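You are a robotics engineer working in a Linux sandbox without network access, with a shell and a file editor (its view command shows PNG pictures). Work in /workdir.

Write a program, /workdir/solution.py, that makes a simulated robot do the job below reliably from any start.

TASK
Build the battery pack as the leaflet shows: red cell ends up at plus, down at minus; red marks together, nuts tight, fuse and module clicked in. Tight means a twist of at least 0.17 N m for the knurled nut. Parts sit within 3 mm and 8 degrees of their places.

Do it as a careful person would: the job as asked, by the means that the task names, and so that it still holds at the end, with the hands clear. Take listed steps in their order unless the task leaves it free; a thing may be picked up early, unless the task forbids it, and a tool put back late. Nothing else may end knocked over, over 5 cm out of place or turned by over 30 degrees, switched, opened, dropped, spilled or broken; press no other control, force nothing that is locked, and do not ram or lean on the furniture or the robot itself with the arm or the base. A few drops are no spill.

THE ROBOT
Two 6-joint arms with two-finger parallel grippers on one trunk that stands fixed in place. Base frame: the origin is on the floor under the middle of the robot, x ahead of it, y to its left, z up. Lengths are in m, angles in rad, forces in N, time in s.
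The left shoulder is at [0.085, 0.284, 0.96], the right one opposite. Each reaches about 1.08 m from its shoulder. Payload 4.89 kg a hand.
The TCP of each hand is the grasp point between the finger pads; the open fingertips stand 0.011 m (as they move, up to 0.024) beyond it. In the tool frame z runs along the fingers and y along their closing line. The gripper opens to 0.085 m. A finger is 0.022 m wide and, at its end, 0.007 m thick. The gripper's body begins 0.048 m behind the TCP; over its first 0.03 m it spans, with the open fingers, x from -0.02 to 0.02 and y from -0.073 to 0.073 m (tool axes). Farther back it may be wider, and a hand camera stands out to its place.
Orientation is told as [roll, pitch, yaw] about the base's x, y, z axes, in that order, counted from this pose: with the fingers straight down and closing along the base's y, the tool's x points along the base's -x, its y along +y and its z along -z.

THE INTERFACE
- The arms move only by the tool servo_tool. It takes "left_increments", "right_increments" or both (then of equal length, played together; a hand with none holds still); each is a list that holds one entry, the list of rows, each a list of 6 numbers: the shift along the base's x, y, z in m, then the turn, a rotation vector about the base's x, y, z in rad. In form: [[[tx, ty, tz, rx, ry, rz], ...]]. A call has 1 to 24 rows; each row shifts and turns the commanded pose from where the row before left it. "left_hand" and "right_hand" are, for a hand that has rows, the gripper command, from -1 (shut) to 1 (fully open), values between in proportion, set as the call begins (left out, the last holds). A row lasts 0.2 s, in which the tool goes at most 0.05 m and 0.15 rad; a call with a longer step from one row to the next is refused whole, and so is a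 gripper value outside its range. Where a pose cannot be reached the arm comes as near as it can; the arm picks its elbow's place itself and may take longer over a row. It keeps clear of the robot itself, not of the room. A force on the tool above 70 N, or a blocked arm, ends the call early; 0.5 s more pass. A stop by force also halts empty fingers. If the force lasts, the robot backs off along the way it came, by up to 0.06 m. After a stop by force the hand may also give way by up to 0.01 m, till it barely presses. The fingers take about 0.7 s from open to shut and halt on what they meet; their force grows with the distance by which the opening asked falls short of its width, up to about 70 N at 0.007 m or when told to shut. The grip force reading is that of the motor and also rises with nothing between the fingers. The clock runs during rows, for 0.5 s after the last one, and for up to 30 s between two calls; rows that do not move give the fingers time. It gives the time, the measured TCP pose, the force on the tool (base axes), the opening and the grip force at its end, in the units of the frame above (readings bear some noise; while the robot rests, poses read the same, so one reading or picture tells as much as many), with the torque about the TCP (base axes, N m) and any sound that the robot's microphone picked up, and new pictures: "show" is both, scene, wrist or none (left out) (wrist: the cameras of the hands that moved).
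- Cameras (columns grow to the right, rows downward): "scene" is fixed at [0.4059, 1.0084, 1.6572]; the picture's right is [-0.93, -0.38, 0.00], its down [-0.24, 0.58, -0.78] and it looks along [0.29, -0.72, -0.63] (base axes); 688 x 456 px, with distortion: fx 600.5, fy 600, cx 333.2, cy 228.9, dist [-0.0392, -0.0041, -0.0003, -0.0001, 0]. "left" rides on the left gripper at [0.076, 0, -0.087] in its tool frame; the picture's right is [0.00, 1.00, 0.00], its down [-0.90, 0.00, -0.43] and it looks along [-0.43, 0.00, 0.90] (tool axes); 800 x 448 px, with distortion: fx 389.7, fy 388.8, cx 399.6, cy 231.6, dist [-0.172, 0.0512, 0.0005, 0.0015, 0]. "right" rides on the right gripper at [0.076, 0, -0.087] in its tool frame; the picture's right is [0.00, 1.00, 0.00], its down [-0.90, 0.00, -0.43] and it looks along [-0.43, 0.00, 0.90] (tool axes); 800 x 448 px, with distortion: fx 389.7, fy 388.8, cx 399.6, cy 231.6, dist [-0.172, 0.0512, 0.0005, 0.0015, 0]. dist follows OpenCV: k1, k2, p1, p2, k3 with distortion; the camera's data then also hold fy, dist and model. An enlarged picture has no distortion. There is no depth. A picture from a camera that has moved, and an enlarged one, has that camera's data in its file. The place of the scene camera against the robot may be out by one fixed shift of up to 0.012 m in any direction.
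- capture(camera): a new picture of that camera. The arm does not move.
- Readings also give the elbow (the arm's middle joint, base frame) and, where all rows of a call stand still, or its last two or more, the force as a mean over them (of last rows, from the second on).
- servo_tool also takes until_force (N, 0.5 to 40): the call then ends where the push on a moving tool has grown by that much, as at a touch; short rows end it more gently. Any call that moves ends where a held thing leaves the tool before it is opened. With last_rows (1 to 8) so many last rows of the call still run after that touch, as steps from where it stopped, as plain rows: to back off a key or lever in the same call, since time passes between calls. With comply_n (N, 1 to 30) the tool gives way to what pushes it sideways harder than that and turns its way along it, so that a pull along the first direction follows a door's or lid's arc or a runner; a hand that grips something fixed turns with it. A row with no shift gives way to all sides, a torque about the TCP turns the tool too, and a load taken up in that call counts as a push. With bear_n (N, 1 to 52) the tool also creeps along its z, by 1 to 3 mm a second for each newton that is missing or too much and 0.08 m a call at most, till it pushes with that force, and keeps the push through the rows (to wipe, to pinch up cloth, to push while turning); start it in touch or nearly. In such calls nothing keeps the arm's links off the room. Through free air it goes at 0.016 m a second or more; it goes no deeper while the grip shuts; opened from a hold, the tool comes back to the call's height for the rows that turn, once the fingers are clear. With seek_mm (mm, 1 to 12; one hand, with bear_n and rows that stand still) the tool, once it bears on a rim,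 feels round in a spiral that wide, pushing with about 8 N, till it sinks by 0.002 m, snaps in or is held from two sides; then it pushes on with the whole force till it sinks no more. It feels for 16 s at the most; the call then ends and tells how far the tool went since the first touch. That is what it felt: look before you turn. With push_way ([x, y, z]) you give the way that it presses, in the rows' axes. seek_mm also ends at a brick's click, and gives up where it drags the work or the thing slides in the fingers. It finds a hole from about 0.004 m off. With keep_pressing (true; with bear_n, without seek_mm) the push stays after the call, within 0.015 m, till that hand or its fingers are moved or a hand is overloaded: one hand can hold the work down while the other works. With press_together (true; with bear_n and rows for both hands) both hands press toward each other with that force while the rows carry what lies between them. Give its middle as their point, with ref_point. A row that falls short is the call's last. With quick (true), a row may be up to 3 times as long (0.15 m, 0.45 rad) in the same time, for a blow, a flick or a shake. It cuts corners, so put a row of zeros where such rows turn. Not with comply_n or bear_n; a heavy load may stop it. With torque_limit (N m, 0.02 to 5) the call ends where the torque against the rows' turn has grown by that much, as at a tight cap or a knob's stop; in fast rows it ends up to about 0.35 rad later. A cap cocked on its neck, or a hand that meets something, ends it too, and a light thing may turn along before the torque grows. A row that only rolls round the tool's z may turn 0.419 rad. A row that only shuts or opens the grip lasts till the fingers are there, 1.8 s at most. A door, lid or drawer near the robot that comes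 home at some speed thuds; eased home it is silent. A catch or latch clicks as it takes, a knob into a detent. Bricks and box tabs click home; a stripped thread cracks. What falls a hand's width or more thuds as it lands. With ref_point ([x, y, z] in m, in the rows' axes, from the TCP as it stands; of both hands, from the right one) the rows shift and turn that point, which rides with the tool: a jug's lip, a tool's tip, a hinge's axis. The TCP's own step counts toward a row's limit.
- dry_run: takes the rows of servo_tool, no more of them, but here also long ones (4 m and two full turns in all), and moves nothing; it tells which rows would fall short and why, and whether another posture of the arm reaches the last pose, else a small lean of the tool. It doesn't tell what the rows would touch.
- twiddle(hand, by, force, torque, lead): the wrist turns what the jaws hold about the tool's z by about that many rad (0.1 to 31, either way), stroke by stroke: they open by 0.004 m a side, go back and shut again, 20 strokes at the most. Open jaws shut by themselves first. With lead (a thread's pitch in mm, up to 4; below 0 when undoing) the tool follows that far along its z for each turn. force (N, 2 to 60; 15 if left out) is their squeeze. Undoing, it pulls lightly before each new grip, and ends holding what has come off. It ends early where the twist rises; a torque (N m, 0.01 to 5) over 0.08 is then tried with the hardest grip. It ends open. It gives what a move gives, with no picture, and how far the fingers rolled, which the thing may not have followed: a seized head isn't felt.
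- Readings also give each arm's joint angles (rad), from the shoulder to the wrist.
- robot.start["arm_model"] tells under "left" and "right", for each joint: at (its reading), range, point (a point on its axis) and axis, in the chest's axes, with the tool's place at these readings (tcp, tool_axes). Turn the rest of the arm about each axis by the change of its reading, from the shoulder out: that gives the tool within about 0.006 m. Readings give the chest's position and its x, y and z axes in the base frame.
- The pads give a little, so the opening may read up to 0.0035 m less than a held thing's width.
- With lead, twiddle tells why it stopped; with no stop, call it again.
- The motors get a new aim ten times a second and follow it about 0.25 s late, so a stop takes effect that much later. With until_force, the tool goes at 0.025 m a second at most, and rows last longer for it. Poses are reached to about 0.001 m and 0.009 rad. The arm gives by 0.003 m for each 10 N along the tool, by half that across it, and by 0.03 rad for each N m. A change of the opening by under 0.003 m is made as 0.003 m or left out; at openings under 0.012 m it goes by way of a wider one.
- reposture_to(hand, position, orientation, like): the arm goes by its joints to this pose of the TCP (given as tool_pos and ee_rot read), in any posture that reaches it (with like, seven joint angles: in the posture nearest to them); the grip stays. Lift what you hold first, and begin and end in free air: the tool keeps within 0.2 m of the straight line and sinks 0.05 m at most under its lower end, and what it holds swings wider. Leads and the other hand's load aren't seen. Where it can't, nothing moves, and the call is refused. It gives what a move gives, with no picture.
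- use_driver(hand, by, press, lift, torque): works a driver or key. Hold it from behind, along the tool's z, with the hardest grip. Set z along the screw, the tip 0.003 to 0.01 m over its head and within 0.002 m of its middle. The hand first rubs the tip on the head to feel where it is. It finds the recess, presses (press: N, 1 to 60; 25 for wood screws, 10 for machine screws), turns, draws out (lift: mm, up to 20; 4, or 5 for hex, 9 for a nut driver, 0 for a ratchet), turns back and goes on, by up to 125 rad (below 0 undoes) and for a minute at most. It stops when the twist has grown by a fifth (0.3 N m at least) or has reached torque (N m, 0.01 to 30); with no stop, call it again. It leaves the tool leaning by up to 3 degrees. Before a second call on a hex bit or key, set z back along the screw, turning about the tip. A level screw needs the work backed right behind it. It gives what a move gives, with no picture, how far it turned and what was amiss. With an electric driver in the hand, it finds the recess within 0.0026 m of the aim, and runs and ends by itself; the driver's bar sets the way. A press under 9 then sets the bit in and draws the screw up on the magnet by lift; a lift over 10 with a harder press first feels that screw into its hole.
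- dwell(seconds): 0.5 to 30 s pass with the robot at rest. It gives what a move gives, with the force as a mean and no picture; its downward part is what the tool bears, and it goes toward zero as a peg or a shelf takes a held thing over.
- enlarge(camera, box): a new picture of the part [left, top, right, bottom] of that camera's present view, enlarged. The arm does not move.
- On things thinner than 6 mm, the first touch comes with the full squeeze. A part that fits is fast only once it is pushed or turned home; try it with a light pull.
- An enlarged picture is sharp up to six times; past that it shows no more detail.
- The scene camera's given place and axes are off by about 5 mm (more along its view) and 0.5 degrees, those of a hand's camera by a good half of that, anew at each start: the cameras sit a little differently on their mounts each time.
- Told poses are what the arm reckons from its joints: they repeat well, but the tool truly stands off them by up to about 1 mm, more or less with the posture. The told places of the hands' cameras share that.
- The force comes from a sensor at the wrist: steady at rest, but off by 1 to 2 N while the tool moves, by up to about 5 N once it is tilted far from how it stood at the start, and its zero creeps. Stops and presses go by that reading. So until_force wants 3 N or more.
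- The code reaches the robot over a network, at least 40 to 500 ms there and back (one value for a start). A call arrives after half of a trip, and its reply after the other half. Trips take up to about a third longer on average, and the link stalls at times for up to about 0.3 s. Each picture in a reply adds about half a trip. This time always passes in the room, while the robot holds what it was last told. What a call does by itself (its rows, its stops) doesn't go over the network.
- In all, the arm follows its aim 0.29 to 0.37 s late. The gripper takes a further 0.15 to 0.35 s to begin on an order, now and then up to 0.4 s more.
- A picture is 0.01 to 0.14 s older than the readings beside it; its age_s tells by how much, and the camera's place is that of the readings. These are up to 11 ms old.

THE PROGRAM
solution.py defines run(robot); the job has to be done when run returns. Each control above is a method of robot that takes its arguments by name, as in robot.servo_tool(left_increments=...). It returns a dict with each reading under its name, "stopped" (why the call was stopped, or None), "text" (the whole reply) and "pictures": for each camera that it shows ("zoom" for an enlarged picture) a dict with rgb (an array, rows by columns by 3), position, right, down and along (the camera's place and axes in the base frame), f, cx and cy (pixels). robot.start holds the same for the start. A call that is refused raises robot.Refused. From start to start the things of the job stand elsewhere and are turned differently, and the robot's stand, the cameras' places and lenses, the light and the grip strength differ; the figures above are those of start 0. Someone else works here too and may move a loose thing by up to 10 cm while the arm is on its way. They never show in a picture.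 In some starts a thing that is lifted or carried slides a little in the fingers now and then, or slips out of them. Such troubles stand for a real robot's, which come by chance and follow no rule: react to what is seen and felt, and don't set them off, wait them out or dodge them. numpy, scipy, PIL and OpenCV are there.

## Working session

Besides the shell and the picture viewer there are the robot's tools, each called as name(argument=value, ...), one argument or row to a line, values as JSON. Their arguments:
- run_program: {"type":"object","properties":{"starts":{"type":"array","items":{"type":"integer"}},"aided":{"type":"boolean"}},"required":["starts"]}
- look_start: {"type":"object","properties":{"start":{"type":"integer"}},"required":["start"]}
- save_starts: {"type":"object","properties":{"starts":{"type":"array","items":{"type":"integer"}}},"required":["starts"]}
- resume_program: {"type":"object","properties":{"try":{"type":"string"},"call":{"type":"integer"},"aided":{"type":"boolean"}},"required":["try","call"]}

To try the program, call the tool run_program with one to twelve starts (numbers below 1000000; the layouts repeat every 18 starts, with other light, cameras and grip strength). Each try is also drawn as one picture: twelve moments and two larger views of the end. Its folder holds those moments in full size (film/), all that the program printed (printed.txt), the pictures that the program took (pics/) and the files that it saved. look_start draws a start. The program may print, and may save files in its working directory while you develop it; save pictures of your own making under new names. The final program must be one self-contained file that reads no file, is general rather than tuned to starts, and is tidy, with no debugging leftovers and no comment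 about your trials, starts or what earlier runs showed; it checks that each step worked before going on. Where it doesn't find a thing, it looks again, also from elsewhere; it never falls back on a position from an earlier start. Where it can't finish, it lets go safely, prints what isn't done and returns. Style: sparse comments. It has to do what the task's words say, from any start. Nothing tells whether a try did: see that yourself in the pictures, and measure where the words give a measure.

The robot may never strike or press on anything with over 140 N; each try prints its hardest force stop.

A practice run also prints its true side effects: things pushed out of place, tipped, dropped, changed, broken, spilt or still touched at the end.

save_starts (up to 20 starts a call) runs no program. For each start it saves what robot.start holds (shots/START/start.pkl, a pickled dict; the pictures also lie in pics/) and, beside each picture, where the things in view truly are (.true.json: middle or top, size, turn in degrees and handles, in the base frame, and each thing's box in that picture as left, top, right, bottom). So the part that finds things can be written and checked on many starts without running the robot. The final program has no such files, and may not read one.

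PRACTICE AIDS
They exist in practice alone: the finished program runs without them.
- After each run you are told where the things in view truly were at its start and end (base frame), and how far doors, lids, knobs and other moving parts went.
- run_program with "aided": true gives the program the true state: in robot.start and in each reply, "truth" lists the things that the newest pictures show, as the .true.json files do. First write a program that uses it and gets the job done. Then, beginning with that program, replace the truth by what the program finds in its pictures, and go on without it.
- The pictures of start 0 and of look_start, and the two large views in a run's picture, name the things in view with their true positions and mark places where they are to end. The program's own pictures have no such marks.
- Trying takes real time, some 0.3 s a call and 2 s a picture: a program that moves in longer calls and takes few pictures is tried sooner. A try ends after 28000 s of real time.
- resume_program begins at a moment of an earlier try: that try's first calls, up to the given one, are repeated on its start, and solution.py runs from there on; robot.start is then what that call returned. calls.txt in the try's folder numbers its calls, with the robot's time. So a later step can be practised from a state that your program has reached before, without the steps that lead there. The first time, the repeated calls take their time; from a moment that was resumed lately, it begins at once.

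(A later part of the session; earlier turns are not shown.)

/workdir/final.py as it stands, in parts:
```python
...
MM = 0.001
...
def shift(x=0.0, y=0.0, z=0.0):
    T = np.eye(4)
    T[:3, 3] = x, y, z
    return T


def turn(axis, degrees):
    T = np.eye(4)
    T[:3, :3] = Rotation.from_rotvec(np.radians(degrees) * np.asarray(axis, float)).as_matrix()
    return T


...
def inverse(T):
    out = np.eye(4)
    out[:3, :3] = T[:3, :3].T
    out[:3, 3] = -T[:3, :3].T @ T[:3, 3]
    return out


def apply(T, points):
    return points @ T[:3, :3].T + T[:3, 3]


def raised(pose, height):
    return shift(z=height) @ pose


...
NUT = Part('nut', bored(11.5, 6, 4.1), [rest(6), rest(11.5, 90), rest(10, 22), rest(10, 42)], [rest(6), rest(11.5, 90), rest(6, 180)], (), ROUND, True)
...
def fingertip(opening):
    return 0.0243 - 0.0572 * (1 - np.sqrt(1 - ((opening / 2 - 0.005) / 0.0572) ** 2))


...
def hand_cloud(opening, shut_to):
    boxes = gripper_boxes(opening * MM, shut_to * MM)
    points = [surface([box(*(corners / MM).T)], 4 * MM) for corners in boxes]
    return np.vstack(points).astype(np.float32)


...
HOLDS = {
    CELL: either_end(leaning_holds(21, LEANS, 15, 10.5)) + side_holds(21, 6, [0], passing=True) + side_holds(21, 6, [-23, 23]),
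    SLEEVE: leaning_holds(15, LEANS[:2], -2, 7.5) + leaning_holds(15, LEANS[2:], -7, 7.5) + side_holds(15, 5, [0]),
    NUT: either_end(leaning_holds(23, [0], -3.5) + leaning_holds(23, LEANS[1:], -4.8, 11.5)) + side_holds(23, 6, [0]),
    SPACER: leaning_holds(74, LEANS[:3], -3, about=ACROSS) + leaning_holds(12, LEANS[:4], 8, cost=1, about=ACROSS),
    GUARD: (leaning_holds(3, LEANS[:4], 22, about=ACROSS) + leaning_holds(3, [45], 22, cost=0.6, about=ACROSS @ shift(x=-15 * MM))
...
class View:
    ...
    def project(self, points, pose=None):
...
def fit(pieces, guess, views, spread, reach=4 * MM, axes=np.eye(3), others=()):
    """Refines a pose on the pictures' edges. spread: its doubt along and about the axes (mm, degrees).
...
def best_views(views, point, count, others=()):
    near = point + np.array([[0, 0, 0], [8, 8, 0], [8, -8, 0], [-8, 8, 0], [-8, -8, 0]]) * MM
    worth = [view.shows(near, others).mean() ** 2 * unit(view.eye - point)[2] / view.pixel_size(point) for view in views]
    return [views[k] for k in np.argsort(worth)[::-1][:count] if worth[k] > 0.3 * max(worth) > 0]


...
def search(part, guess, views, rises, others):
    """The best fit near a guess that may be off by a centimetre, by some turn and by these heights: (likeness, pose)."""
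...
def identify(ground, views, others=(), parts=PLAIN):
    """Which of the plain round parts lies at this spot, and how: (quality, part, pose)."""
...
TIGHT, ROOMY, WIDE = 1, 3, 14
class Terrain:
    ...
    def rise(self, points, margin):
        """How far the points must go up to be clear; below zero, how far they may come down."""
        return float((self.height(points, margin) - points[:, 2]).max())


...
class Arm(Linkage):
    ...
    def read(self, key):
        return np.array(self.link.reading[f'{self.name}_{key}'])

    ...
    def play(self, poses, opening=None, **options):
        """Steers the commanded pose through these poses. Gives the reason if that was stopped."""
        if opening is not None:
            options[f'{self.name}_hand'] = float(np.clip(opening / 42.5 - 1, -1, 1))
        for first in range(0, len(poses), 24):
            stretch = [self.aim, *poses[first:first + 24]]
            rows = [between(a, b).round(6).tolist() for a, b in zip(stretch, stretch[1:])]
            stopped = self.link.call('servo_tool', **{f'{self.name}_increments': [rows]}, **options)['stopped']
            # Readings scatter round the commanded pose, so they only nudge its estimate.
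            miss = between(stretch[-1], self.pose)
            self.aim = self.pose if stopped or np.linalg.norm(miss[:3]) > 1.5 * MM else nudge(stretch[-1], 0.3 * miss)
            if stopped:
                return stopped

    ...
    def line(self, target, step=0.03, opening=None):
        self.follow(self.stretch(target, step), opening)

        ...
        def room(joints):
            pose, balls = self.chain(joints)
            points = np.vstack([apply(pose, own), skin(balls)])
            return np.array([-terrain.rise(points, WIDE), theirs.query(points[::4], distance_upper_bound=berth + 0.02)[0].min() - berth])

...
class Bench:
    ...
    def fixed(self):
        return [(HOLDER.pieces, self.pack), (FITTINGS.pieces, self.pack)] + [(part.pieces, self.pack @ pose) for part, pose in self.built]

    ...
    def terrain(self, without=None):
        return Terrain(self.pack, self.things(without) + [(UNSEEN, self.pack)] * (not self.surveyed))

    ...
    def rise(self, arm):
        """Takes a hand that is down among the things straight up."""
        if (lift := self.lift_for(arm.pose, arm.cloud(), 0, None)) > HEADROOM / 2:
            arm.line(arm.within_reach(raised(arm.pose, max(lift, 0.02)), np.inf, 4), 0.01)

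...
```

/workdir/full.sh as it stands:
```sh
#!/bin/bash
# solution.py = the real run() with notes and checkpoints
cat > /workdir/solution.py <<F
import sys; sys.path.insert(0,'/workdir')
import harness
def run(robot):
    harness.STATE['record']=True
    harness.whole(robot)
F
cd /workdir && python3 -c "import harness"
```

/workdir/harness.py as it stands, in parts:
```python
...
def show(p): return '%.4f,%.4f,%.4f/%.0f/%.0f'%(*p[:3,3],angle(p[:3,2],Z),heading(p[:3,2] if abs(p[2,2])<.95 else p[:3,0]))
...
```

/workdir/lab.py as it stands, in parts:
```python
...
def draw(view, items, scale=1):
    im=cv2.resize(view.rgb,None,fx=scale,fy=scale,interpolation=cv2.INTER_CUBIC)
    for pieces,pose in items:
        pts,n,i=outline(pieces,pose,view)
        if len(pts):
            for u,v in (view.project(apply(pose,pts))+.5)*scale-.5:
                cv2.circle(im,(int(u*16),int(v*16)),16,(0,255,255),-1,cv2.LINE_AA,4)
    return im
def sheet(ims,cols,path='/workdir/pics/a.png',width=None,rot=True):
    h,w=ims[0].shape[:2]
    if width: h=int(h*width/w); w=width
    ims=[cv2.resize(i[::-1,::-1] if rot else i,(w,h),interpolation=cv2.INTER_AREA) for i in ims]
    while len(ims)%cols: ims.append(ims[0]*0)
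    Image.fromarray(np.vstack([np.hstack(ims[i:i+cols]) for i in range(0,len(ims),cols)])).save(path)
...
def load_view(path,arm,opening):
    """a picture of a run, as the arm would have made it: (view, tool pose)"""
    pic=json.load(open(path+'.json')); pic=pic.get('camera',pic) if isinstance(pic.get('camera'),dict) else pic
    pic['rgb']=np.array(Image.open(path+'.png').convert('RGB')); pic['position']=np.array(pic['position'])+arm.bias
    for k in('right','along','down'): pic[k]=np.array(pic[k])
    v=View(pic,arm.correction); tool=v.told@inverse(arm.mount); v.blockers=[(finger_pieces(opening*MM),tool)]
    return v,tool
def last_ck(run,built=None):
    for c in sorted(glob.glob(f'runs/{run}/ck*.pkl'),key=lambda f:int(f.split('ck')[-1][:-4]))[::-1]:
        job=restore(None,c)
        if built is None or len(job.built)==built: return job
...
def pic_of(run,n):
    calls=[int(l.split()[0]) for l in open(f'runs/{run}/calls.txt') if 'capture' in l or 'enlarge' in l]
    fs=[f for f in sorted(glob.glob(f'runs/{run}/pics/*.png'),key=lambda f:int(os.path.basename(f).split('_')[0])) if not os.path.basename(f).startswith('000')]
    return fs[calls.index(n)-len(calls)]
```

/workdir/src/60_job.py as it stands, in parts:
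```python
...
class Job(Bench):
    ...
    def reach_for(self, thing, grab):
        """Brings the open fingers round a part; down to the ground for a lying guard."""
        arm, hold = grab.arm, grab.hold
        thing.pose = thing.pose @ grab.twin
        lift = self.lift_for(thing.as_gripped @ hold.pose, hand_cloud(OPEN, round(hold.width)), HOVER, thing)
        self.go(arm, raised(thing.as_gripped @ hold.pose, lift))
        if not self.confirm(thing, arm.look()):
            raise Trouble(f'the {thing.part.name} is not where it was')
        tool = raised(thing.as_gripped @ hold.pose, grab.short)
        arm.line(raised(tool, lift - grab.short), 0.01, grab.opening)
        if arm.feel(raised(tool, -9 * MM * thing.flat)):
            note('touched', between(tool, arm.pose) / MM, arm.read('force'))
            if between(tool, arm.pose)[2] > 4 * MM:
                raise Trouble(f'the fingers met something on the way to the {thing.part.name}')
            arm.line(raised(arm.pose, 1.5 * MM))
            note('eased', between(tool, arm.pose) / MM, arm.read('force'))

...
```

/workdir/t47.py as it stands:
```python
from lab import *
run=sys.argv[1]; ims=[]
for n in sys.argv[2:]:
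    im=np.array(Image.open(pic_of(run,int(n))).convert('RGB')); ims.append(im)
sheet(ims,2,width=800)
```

View /workdir/pics/a.png

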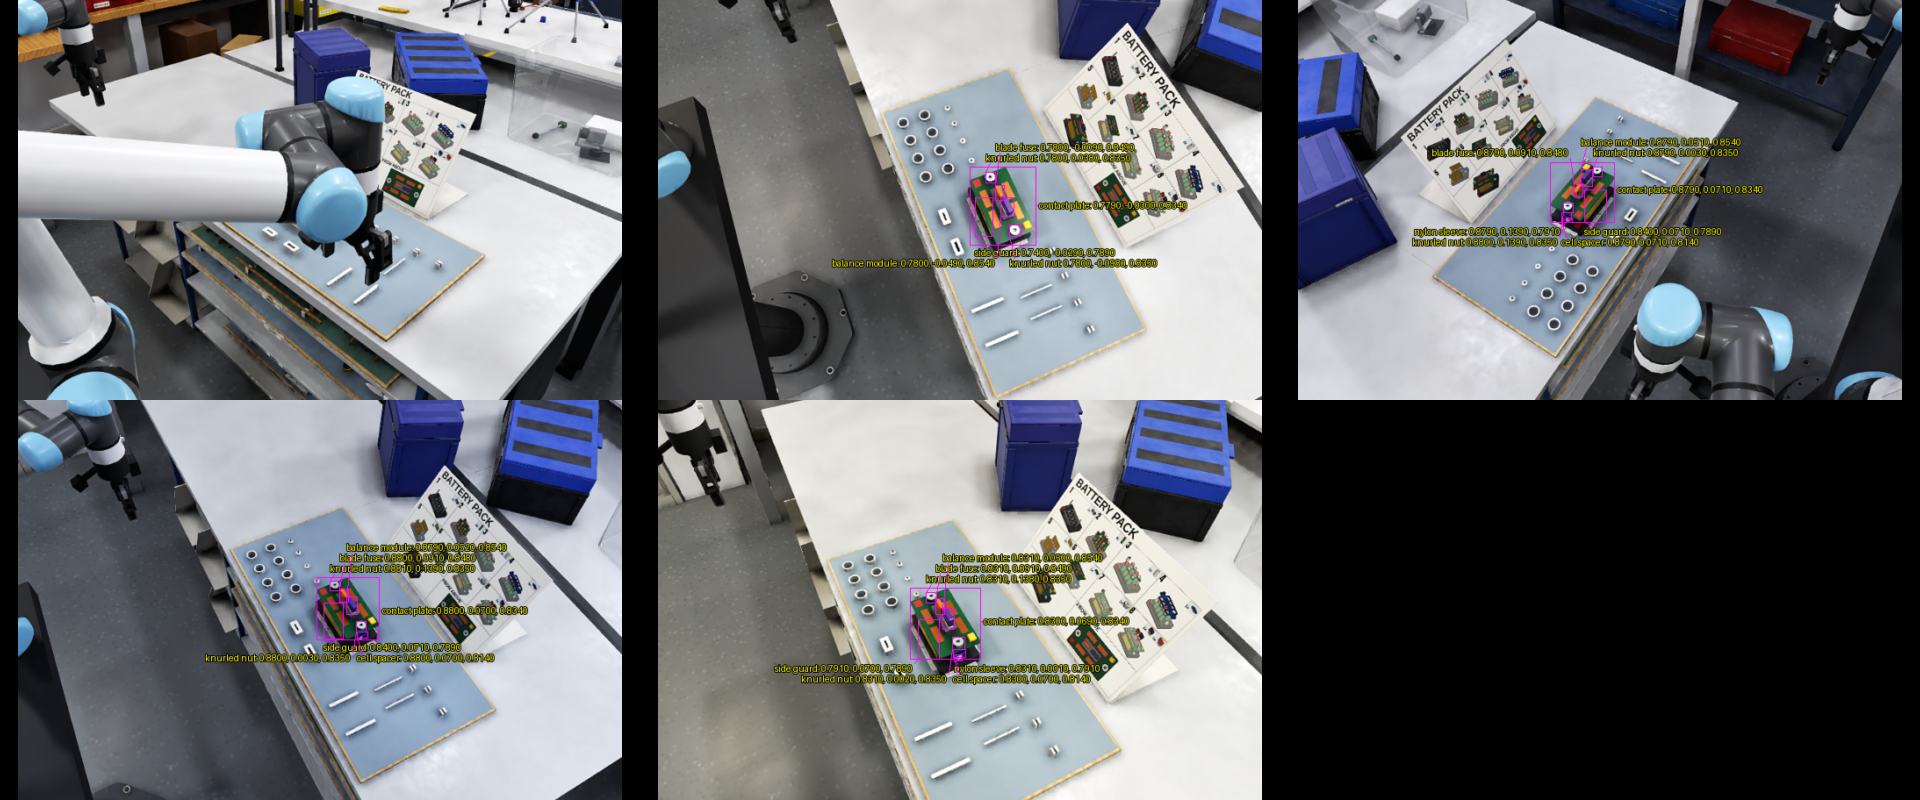

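```bash
cd /workdir && awk '{print $1,$2,$4}' runs/050_start156/calls.txt | sed -n 590,642p | tr '\n' ';' | sed 's/servo_tool/s/g'; python3 t47.py 050_start156 619 648 678 684 689 691 733 739 2>&1 | tail -1
```

```text
590 1243.7 s;591 1245.2 s;592 1251.3 s;593 1253.3 s;594 1254.5 s;595 1258.2 s;596 1259.5 s;597 1260.9 s;598 1262.2 s;599 1263.8 s;600 1268.2 s;601 1269.4 s;602 1270.5 s;603 1274.3 s;604 1275.6 s;605 1277.2 s;606 1281.0 s;607 1282.3 s;608 1283.5 s;609 1284.6 s;610 1285.8 s;611 1286.9 s;612 1288.0 s;613 1289.2 s;614 1290.5 s;615 1292.1 s;616 1292.2 capture;617 1298.0 s;618 1298.2 capture;619 1300.1 s;620 1304.6 s;621 1306.0 s;622 1307.1 s;623 1310.1 s;624 1312.6 s;625 1314.0 s;626 1317.2 s;627 1317.4 capture;628 1319.2 s;629 1319.3 capture;630 1321.4 s;631 1321.6 capture;632 1323.4 s;633 1323.5 capture;634 1325.7 s;635 1325.8 capture;636 1327.6 s;637 1327.7 capture;638 1331.9 s;639 1334.6 s;640 1334.7 capture;641 1336.5 s;642 1336.6 capture;ValueError: 619 is not in list
```

```bash
cd /workdir && python3 t47.py 050_start156 618 648 678 684 689 691 733 739 2>&1 | tail -1
```

```text
(no output)
```

View /workdir/pics/a.png

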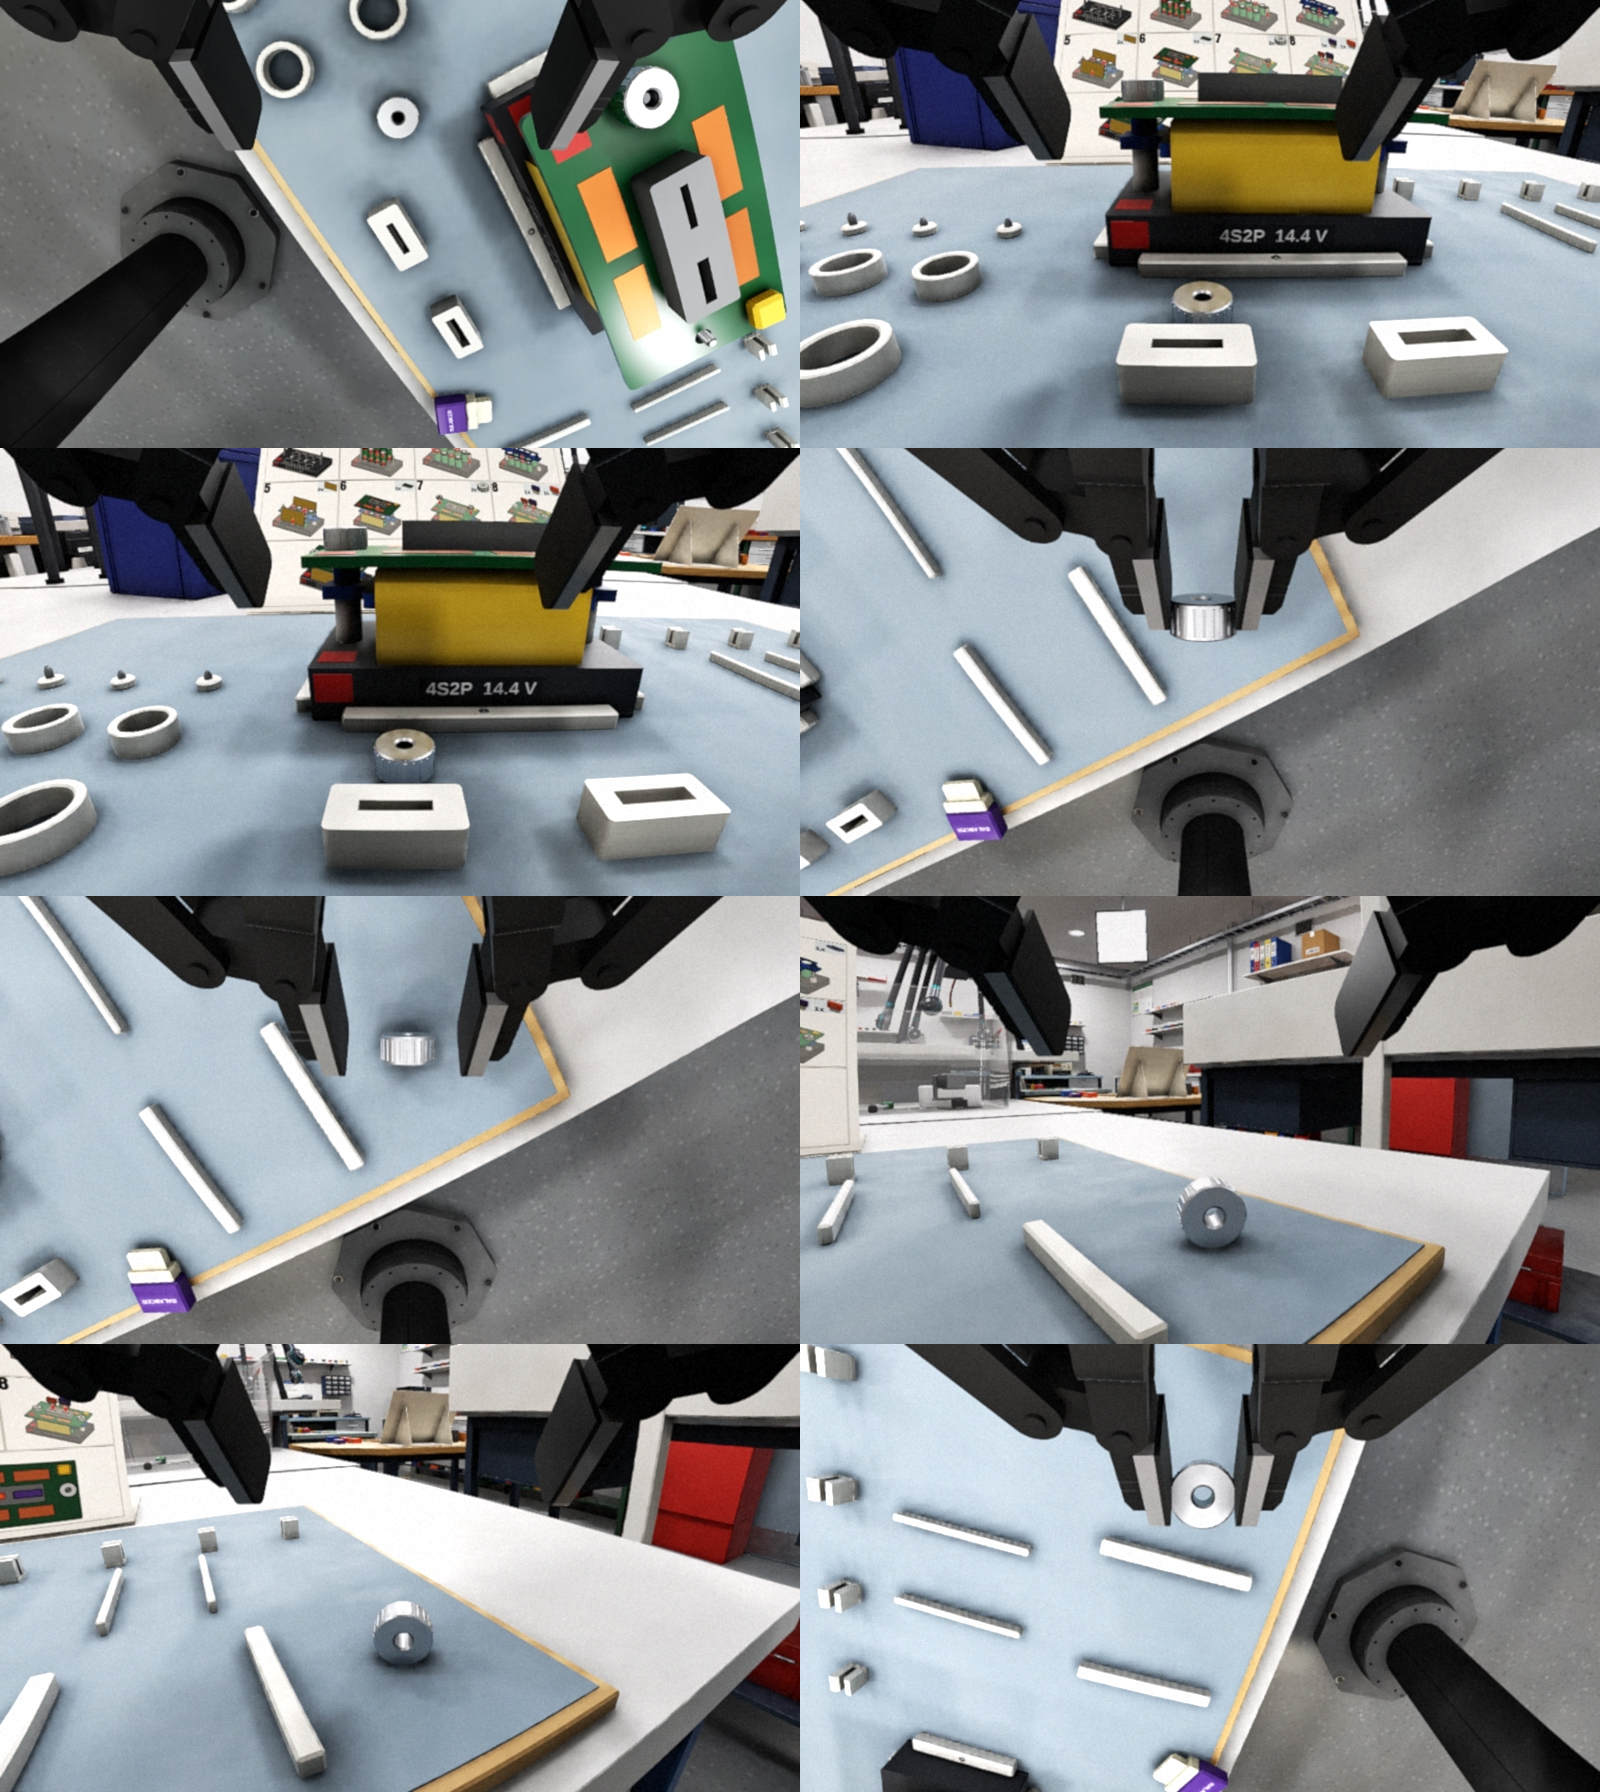

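```bash
cd /workdir && ./full.sh
```

```text
(no output)
```

run_program(
  starts=[156,147],
)

```text
start 156: the program ran to its end; ended at 1704 s after 812 calls; force stops 0; side effects: none; picture: runs/051_start156/film.png
truly, at the start (base frame, m): battery cell middle [0.609, 0.301, 0.785], turned 136.0 degrees; battery cell middle [0.65, 0.235, 0.785], turned -90.0 degrees; battery cell middle [0.608, 0.215, 0.785], turned 135.0 degrees; battery cell middle [0.612, 0.095, 0.785], turned -133.0 degrees; battery cell middle [0.675, 0.3, 0.785], turned -68.0 degrees; battery cell middle [0.71, 0.235, 0.785], turned -65.0 degrees; battery cell middle [0.748, 0.18, 0.785], turned 103.0 degrees; battery cell middle [0.749, 0.131, 0.785], turned 71.0 degrees; nylon sleeve middle [0.627, 0.003, 0.763], turned 155.0 degrees; side guard middle [0.861, -0.195, 0.788], turned -90.0 degrees; nylon sleeve middle [0.835, 0.261, 0.763], turned 30.0 degrees; side guard middle [0.861, -0.325, 0.788], turned -90.0 degrees; cell spacer middle [0.785, -0.26, 0.768], turned -90.0 degrees; contact plate middle [0.668, -0.26, 0.768], turned -90.0 degrees; knurled nut middle [0.834, 0.3, 0.756], turned 118.0 degrees; knurled nut middle [0.733, 0.378, 0.746], turned -106.0 degrees
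truly, at the end (base frame, m): battery cell middle [0.758, -0.069, 0.789], turned 13.0 degrees; battery cell middle [0.802, -0.069, 0.789], turned -2.0 degrees; nylon sleeve middle [0.781, 0.038, 0.791], turned 153.0 degrees; nylon sleeve middle [0.78, -0.098, 0.791], turned 40.0 degrees; side guard middle [0.74, -0.029, 0.789], turned 90.0 degrees; cell spacer middle [0.78, -0.03, 0.814], turned -91.0 degrees; contact plate middle [0.779, -0.03, 0.834], turned -90.0 degrees; knurled nut middle [0.78, 0.038, 0.835], turned 11.0 degrees; knurled nut middle [0.78, -0.098, 0.835], turned 36.0 degrees; blade fuse middle [0.779, -0.009, 0.849], turned 89.0 degrees; balance module middle [0.78, -0.048, 0.854], turned 89.0 degrees
While putting in the sleeve at y -68: the sleeve is not where it was.
While putting in the nut at y 68: the nut does not bite and is to be turned over.
The battery pack is built.

start 147: the program ran to its end; ended at 1743 s after 762 calls; force stops 0; side effects: none; picture: runs/051_start147/film.png
truly, at the start (base frame, m): battery cell middle [0.656, 0.376, 0.785], turned 0.0 degrees; battery cell middle [0.7, 0.335, 0.785], turned -90.0 degrees; battery cell middle [0.7, 0.28, 0.785], turned -65.0 degrees; battery cell middle [0.721, 0.242, 0.785], turned 178.0 degrees; battery cell middle [0.771, 0.426, 0.785], turned -10.0 degrees; battery cell middle [0.76, 0.335, 0.785], turned -65.0 degrees; battery cell middle [0.76, 0.28, 0.785], turned -115.0 degrees; battery cell middle [0.759, 0.198, 0.785], turned -74.0 degrees; nylon sleeve middle [0.866, 0.358, 0.763], turned 37.0 degrees; side guard middle [0.911, -0.095, 0.788], turned -90.0 degrees; nylon sleeve middle [0.656, 0.17, 0.763], turned -146.0 degrees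; side guard middle [0.911, -0.225, 0.788], turned -90.0 degrees; cell spacer middle [0.835, -0.16, 0.768], turned -90.0 degrees; contact plate middle [0.715, -0.128, 0.768], turned 99.0 degrees; knurled nut middle [0.882, 0.471, 0.751], turned 177.0 degrees; knurled nut middle [0.706, 0.156, 0.756], turned -162.0 degrees
truly, at the end (base frame, m): battery cell middle [0.852, 0.031, 0.789], turned 162.0 degrees; battery cell middle [0.808, 0.031, 0.789], turned -130.0 degrees; nylon sleeve middle [0.83, 0.002, 0.791], turned 38.0 degrees; side guard middle [0.79, 0.07, 0.789], turned -90.0 degrees; side guard middle [0.871, 0.069, 0.789], turned -90.0 degrees; cell spacer middle [0.83, 0.07, 0.814], turned -90.0 degrees; contact plate middle [0.83, 0.069, 0.834], turned -90.0 degrees; knurled nut middle [0.831, 0.002, 0.835], turned -17.0 degrees; knurled nut middle [0.831, 0.138, 0.835], turned 170.0 degrees; blade fuse middle [0.83, 0.091, 0.848], turned 90.0 degrees; balance module middle [0.83, 0.05, 0.854], turned 91.0 degrees
While putting in the cell at x -22, y -39: the left arm was stopped: stopped in row 3 (left hand): the held thing left the tool; the commanded pose is now the measured one.
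While putting in the fuse: the right arm was stopped: stopped in row 6 (right hand): the held thing left the tool; the commanded pose is now the measured one.
The battery pack is built.
```

```bash
cd /workdir && cat > t66.py <<'E'
from lab import *
job=last_ck('051_start156',15); run='050_start156'
job.loose=[]
def V(n,name=None,op=85):
    f=pic_of(run,n); arm=job.arms['right' in f or 'zoom' in f] if name is None else job.arms[name=='right']
    return load_view(f[:-4],arm,op)
others=job.fixed()
def multi(ns,guess):
    vs=[V(n)[0] for n in ns]; vs=best_views(vs,guess[:3,3],3,others)
    q,part,pose=identify(guess[:3,3]*(1,1,0)+(0,0,.75),vs,others,[NUT]); return q,pose
g=shift(.685,.01,.756)
for ns in ((627,629,631,633,635,637,640,642,644,646),(657,659,661,663,665,667,670,672,674,676)):
    q,p=multi(ns,g); print(ns[0],round(q,2),show(p))
    for n in ((648,) if ns[0]<650 else (678,)):
        v,tool=V(n); w,pp=search(NUT,p,[v],[0],others); print('  ',n,os.path.basename(pic_of(run,n)),round(w,2),show(pp),'tool',show(tool),'nut in tool-down frame',(inverse(raised(tool,-.055))@pp)[:3,3]/MM)
g=shift(.67,-.35,.7615)
q,p=multi((700,702,704,706,708,710,713,715,717,719),g); print(round(q,2),show(p))
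for n in (689,691,733):
    v,tool=V(n,op=37 if n==689 else 85); w,pp=search(NUT,p,[v],[0],others); print('  ',n,os.path.basename(pic_of(run,n)),round(w,2),show(pp),'tool',show(tool),(inverse(raised(tool,-.055))@pp)[:3,3]/MM)
for h in HOLDS[NUT][:10]: print(h.lean,inverse(h.pose)[:3,3]/MM, fingertip(.023))
E
python3 t66.py; grep -h "touched" runs/04[6789]*/notes.txt runs/051*/notes.txt | cut -c1-150
```

```text
627 0.76 0.6877,0.0058,0.7552/2/0
   648 703_right.png 0.78 0.6879,0.0061,0.7553/2/-0 tool 0.6729,0.0057,0.8316/135/-0 nut in tool-down frame [ 4.4703  0.4598 25.6774]
657 0.76 0.6945,0.0078,0.7554/0/0
   678 734_right.png 0.89 0.6946,0.0079,0.7554/0/0 tool 0.6792,0.0078,0.8319/135/0 nut in tool-down frame [ 4.2489  0.0066 26.1417]
0.46 0.6670,-0.3506,0.7623/92/150
   689 745_right.png 0.62 0.6701,-0.3490,0.7623/91/140 tool 0.6859,-0.3597,0.8175/138/150 [14.0127  1.3363 12.9651]
   691 747_right.png 0.65 0.6650,-0.3475,0.7623/92/150 tool 0.6520,-0.3339,0.8293/120/-40 [ 1.1373 -1.9808 22.177 ]
   733 790_right.png 0.6 0.6646,-0.3494,0.7624/91/150 tool 0.6490,-0.3407,0.8317/135/-30 [-2.6113  0.3847 22.6563]
0 [-0.      0.     20.4295] 0.023929481785425425
0 [ 0.      0.     20.4295] 0.023929481785425425
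15 [ 0.9945  0.     21.6411] 0.023929481785425425
15 [-0.9945 -0.     21.6411] 0.023929481785425425
30 [ 2.9481  0.     23.0357] 0.023929481785425425
30 [-2.9481 -0.     23.0357] 0.023929481785425425
45 [ 3.8184  0.     24.3229] 0.023929481785425425
45 [-3.8184 -0.     24.3229] 0.023929481785425425
60 [ 6.4431  0.     22.2223] 0.023929481785425425
60 [-6.4431 -0.     22.2223] 0.023929481785425425
[350 959s] touched [ 0.4  0.  -4.7 -3.6  0.1  0. ] [ 0.8 -2.   1.5]
[626 1362s] touched [-0.  -0.1  1.2  2.   4.7  3. ] [-0.2 -1.6  3.7]
[527 1277s] touched [ 0.1 -0.   2.5  2.5  1.8 -3. ] [-0.4 -0.4 -0.3]
[799 1956s] touched [ 0.1 -0.2  6.4  2.7 -1.9 -5.6] [ 0.5 -3.  -0.3]
[856 2103s] touched [ 0.4  0.8  6.2  3.3 -0.1 -1.7] [ 0.7 -2.9 -0.1]
[902 2228s] touched [ 0.3  0.3  6.7  3.  -1.9  0.2] [ 0.9 -3.1  0.1]
[948 2352s] touched [0.8 0.3 6.5 2.3 1.5 0.5] [0.6 1.6 2. ]
[993 2479s] touched [ 0.5  0.   6.6 -0.9  1.9 -3.7] [0.3 2.3 1.8]
[1041 2611s] touched [ 0.5  0.2  6.7 -4.7 -1.2 -1.5] [ 0.4 -3.3 -0.1]
[1092 2745s] touched [-0.3 -0.3  6.3  2.5 -2.7  0.7] [0.3 2.4 1.9]
[1136 2863s] touched [-0.1 -0.   6.6  3.5  2.7  0. ] [-0.4 -2.   0.2]
```

```bash
cd /workdir && cat > t67.py <<'E'
from lab import *
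job=last_ck('051_start156',15); run='050_start156'
job.loose=[]
def V(n,op=85):
    f=pic_of(run,n); arm=job.arms[1]
    return load_view(f[:-4],arm,op)
others=job.fixed()
g=shift(.669,-.349,.7615)@turn(Z,150)@turn(Y,90)
v1,t1=V(689,37); v2,t2=V(691); v3,t3=V(733)
p,q=fit(NUT.pieces,g,[v1,v2],(3,3,3,5,5,10),4*MM); print('both',show(p),q)
for nm,v in (('689',v1),('691',v2),('733',v3)):
    for gg in (g,shift(.003,-.002)@g,shift(-.003,.002)@g):
        w,pp=search(NUT,gg,[v],[0],others); print(nm,round(w,2),show(pp))
w,p1=search(NUT,g,[v1],[0],others); w,p2=search(NUT,raised(p1,.7615-p1[2,3]),[v2],[0],others); print('chain',show(p1),show(p2))
ims=[]
for v in (v1,v2,v3):
    for P in (p,p2):
        im=draw(v,[(NUT.pieces,P)],5); u,w=(v.project(P[:3,3])*5).astype(int); ims.append(im[w-250:w+250,u-250:u+250])
sheet(ims,6,width=320)
E
python3 t67.py
```

```text
both 0.6679,-0.3503,0.7607/90/150 0.8322542905807495
689 0.74 0.6692,-0.3484,0.7615/90/150
689 0.52 0.6699,-0.3487,0.7615/90/140
689 0.52 0.6699,-0.3487,0.7615/90/140
691 0.78 0.6672,-0.3496,0.7612/90/150
691 0.73 0.6663,-0.3488,0.7614/90/150
691 0.78 0.6667,-0.3497,0.7613/90/143
733 0.76 0.6657,-0.3500,0.7614/90/154
733 0.74 0.6655,-0.3499,0.7615/90/154
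733 0.76 0.6657,-0.3500,0.7614/90/154
chain 0.6692,-0.3484,0.7615/90/150 0.6664,-0.3491,0.7614/90/147
```

View /workdir/pics/a.png

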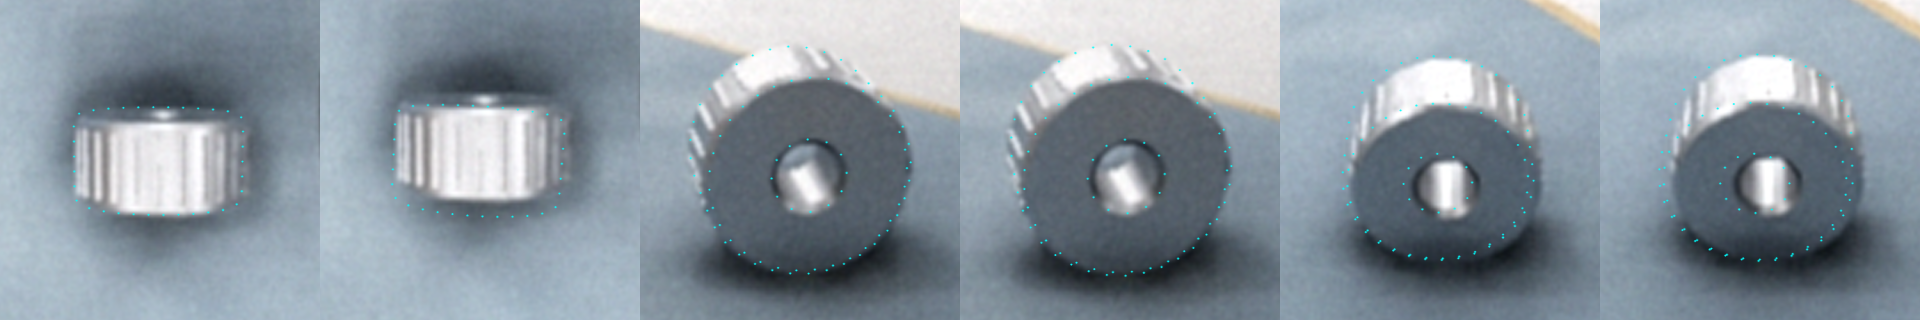

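```bash
cd /workdir && python3 - <<'E'
def sub(path,a,b,n=1):
    s=open(path).read(); assert s.count(a)==n,(path,a,s.count(a)); open(path,'w').write(s.replace(a,b))
J='src/60_job.py'
sub(J,"""        tool = raised(thing.as_gripped @ hold.pose, grab.short)
        arm.line(""","""        tool = raised(thing.as_gripped @ hold.pose, grab.short)
        if thing.part is NUT:
            # A leaning pad covers little of a nut, so it reaches farther where there is room.
            farther = shift(*3.5 * MM * tool[:3, 2] * (1, 1, 0)) @ tool
            tool = farther if self.terrain(thing).rise(apply(farther, hand_cloud(grab.opening, round(hold.width))), TIGHT) < 0 else tool
        arm.line(""")
E
python3 build.py; awk '{print $1,$2,$4}' runs/050_start147/calls.txt | sed -n 280,372p | tr '\n' ';' | sed 's/servo_tool/s/g'; grep -n "CHECK" runs/051_start147/notes.txt | head -12
```

```text
undefined: set()
never used: set()
2213 lines; longest 155
280 676.0 s;281 676.3 capture;282 678.5 s;283 681.6 s;284 683.1 s;285 684.7 s;286 687.5 s;287 687.8 capture;288 690.3 s;289 691.9 s;290 693.4 s;291 694.7 s;292 695.0 capture;293 700.2 s;294 702.1 s;295 704.1 s;296 704.4 capture;297 707.9 s;298 708.2 capture;299 710.4 s;300 713.7 s;301 715.4 s;302 716.7 s;303 720.4 s;304 720.6 capture;305 723.1 s;306 724.7 s;307 726.2 s;308 727.5 s;309 727.8 capture;310 730.0 s;311 731.6 s;312 733.3 s;313 734.6 s;314 738.3 s;315 740.3 s;316 742.3 s;317 742.6 capture;318 744.5 s;319 746.5 s;320 748.6 s;321 748.9 enlarge;322 753.6 s;323 754.0 capture;324 756.0 s;325 756.4 capture;326 758.6 s;327 759.0 capture;328 761.1 s;329 761.4 capture;330 763.8 s;331 764.1 capture;332 766.1 s;333 766.4 capture;334 770.0 s;335 775.1 s;336 775.4 capture;337 778.2 s;338 778.5 capture;339 780.9 s;340 781.2 capture;341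 783.2 s;342 783.5 capture;343 809.1 s;344 809.5 enlarge;345 813.6 s;346 813.9 enlarge;347 819.0 s;348 819.3 enlarge;349 824.0 s;350 824.2 enlarge;351 827.3 s;352 827.5 enlarge;353 832.1 s;354 832.5 enlarge;355 837.4 s;356 837.7 enlarge;357 841.5 s;358 841.8 enlarge;359 846.1 s;360 846.4 enlarge;361 851.1 s;362 851.4 enlarge;363 856.7 s;364 859.1 s;365 859.4 capture;366 861.4 s;367 861.7 capture;368 863.9 s;369 864.2 capture;370 866.2 s;371 866.5 capture;372 869.0 s;3:[30 72s] CHECKPOINT prepared
32:[97 250s] CHECKPOINT cell at x 22, y -39
69:[178 447s] CHECKPOINT cell at x -22, y -39
81:[197 486s] CHECKPOINT cell at x 22, y -13
93:[215 524s] CHECKPOINT cell at x -22, y -13
109:[249 608s] CHECKPOINT cell at x 22, y 13
125:[283 693s] CHECKPOINT cell at x -22, y 13
137:[301 730s] CHECKPOINT cell at x 22, y 39
149:[321 770s] CHECKPOINT cell at x -22, y 39
161:[341 807s] CHECKPOINT sleeve at y 68
173:[361 844s] CHECKPOINT sleeve at y -68
185:[382 888s] CHECKPOINT spacer
```

```bash
cd /workdir && awk '{print $1,$2,$4}' runs/050_start147/calls.txt | sed -n 372,440p | tr '\n' ';' | sed 's/servo_tool/s/g'; python3 t47.py 050_start147 298 304 309 317 321 344
```

```text
372 869.0 s;373 869.3 capture;374 871.3 s;375 871.6 capture;376 875.6 s;377 879.2 s;378 879.5 capture;379 881.5 s;380 881.7 capture;381 884.1 s;382 884.4 capture;383 886.3 s;384 886.6 capture;385 914.1 s;386 914.4 enlarge;387 919.0 s;388 919.3 enlarge;389 922.0 s;390 922.3 enlarge;391 926.9 s;392 927.2 enlarge;393 931.1 s;394 931.5 enlarge;395 936.1 s;396 936.4 enlarge;397 940.2 s;398 940.6 enlarge;399 945.2 s;400 945.5 enlarge;401 950.6 s;402 950.9 capture;403 953.1 s;404 956.7 s;405 958.5 s;406 960.4 s;407 962.0 s;408 962.4 capture;409 964.6 s;410 966.1 s;411 967.7 s;412 969.0 s;413 969.3 capture;414 971.6 s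;415 973.1 s;416 974.8 s;417 976.1 s;418 977.7 s;419 979.0 s;420 982.2 s;421 983.8 s;422 985.5 s;423 985.8 capture;424 988.3 s;425 988.5 capture;426 990.8 s;427 994.1 s;428 995.9 s;429 997.2 s;430 1000.6 s;431 1000.9 capture;432 1005.3 s;433 1006.8 s;434 1008.3 s;435 1010.0 s;436 1010.3 capture;437 1014.7 s;438 1017.0 s;439 1019.2 s;440 1020.8 s;
```

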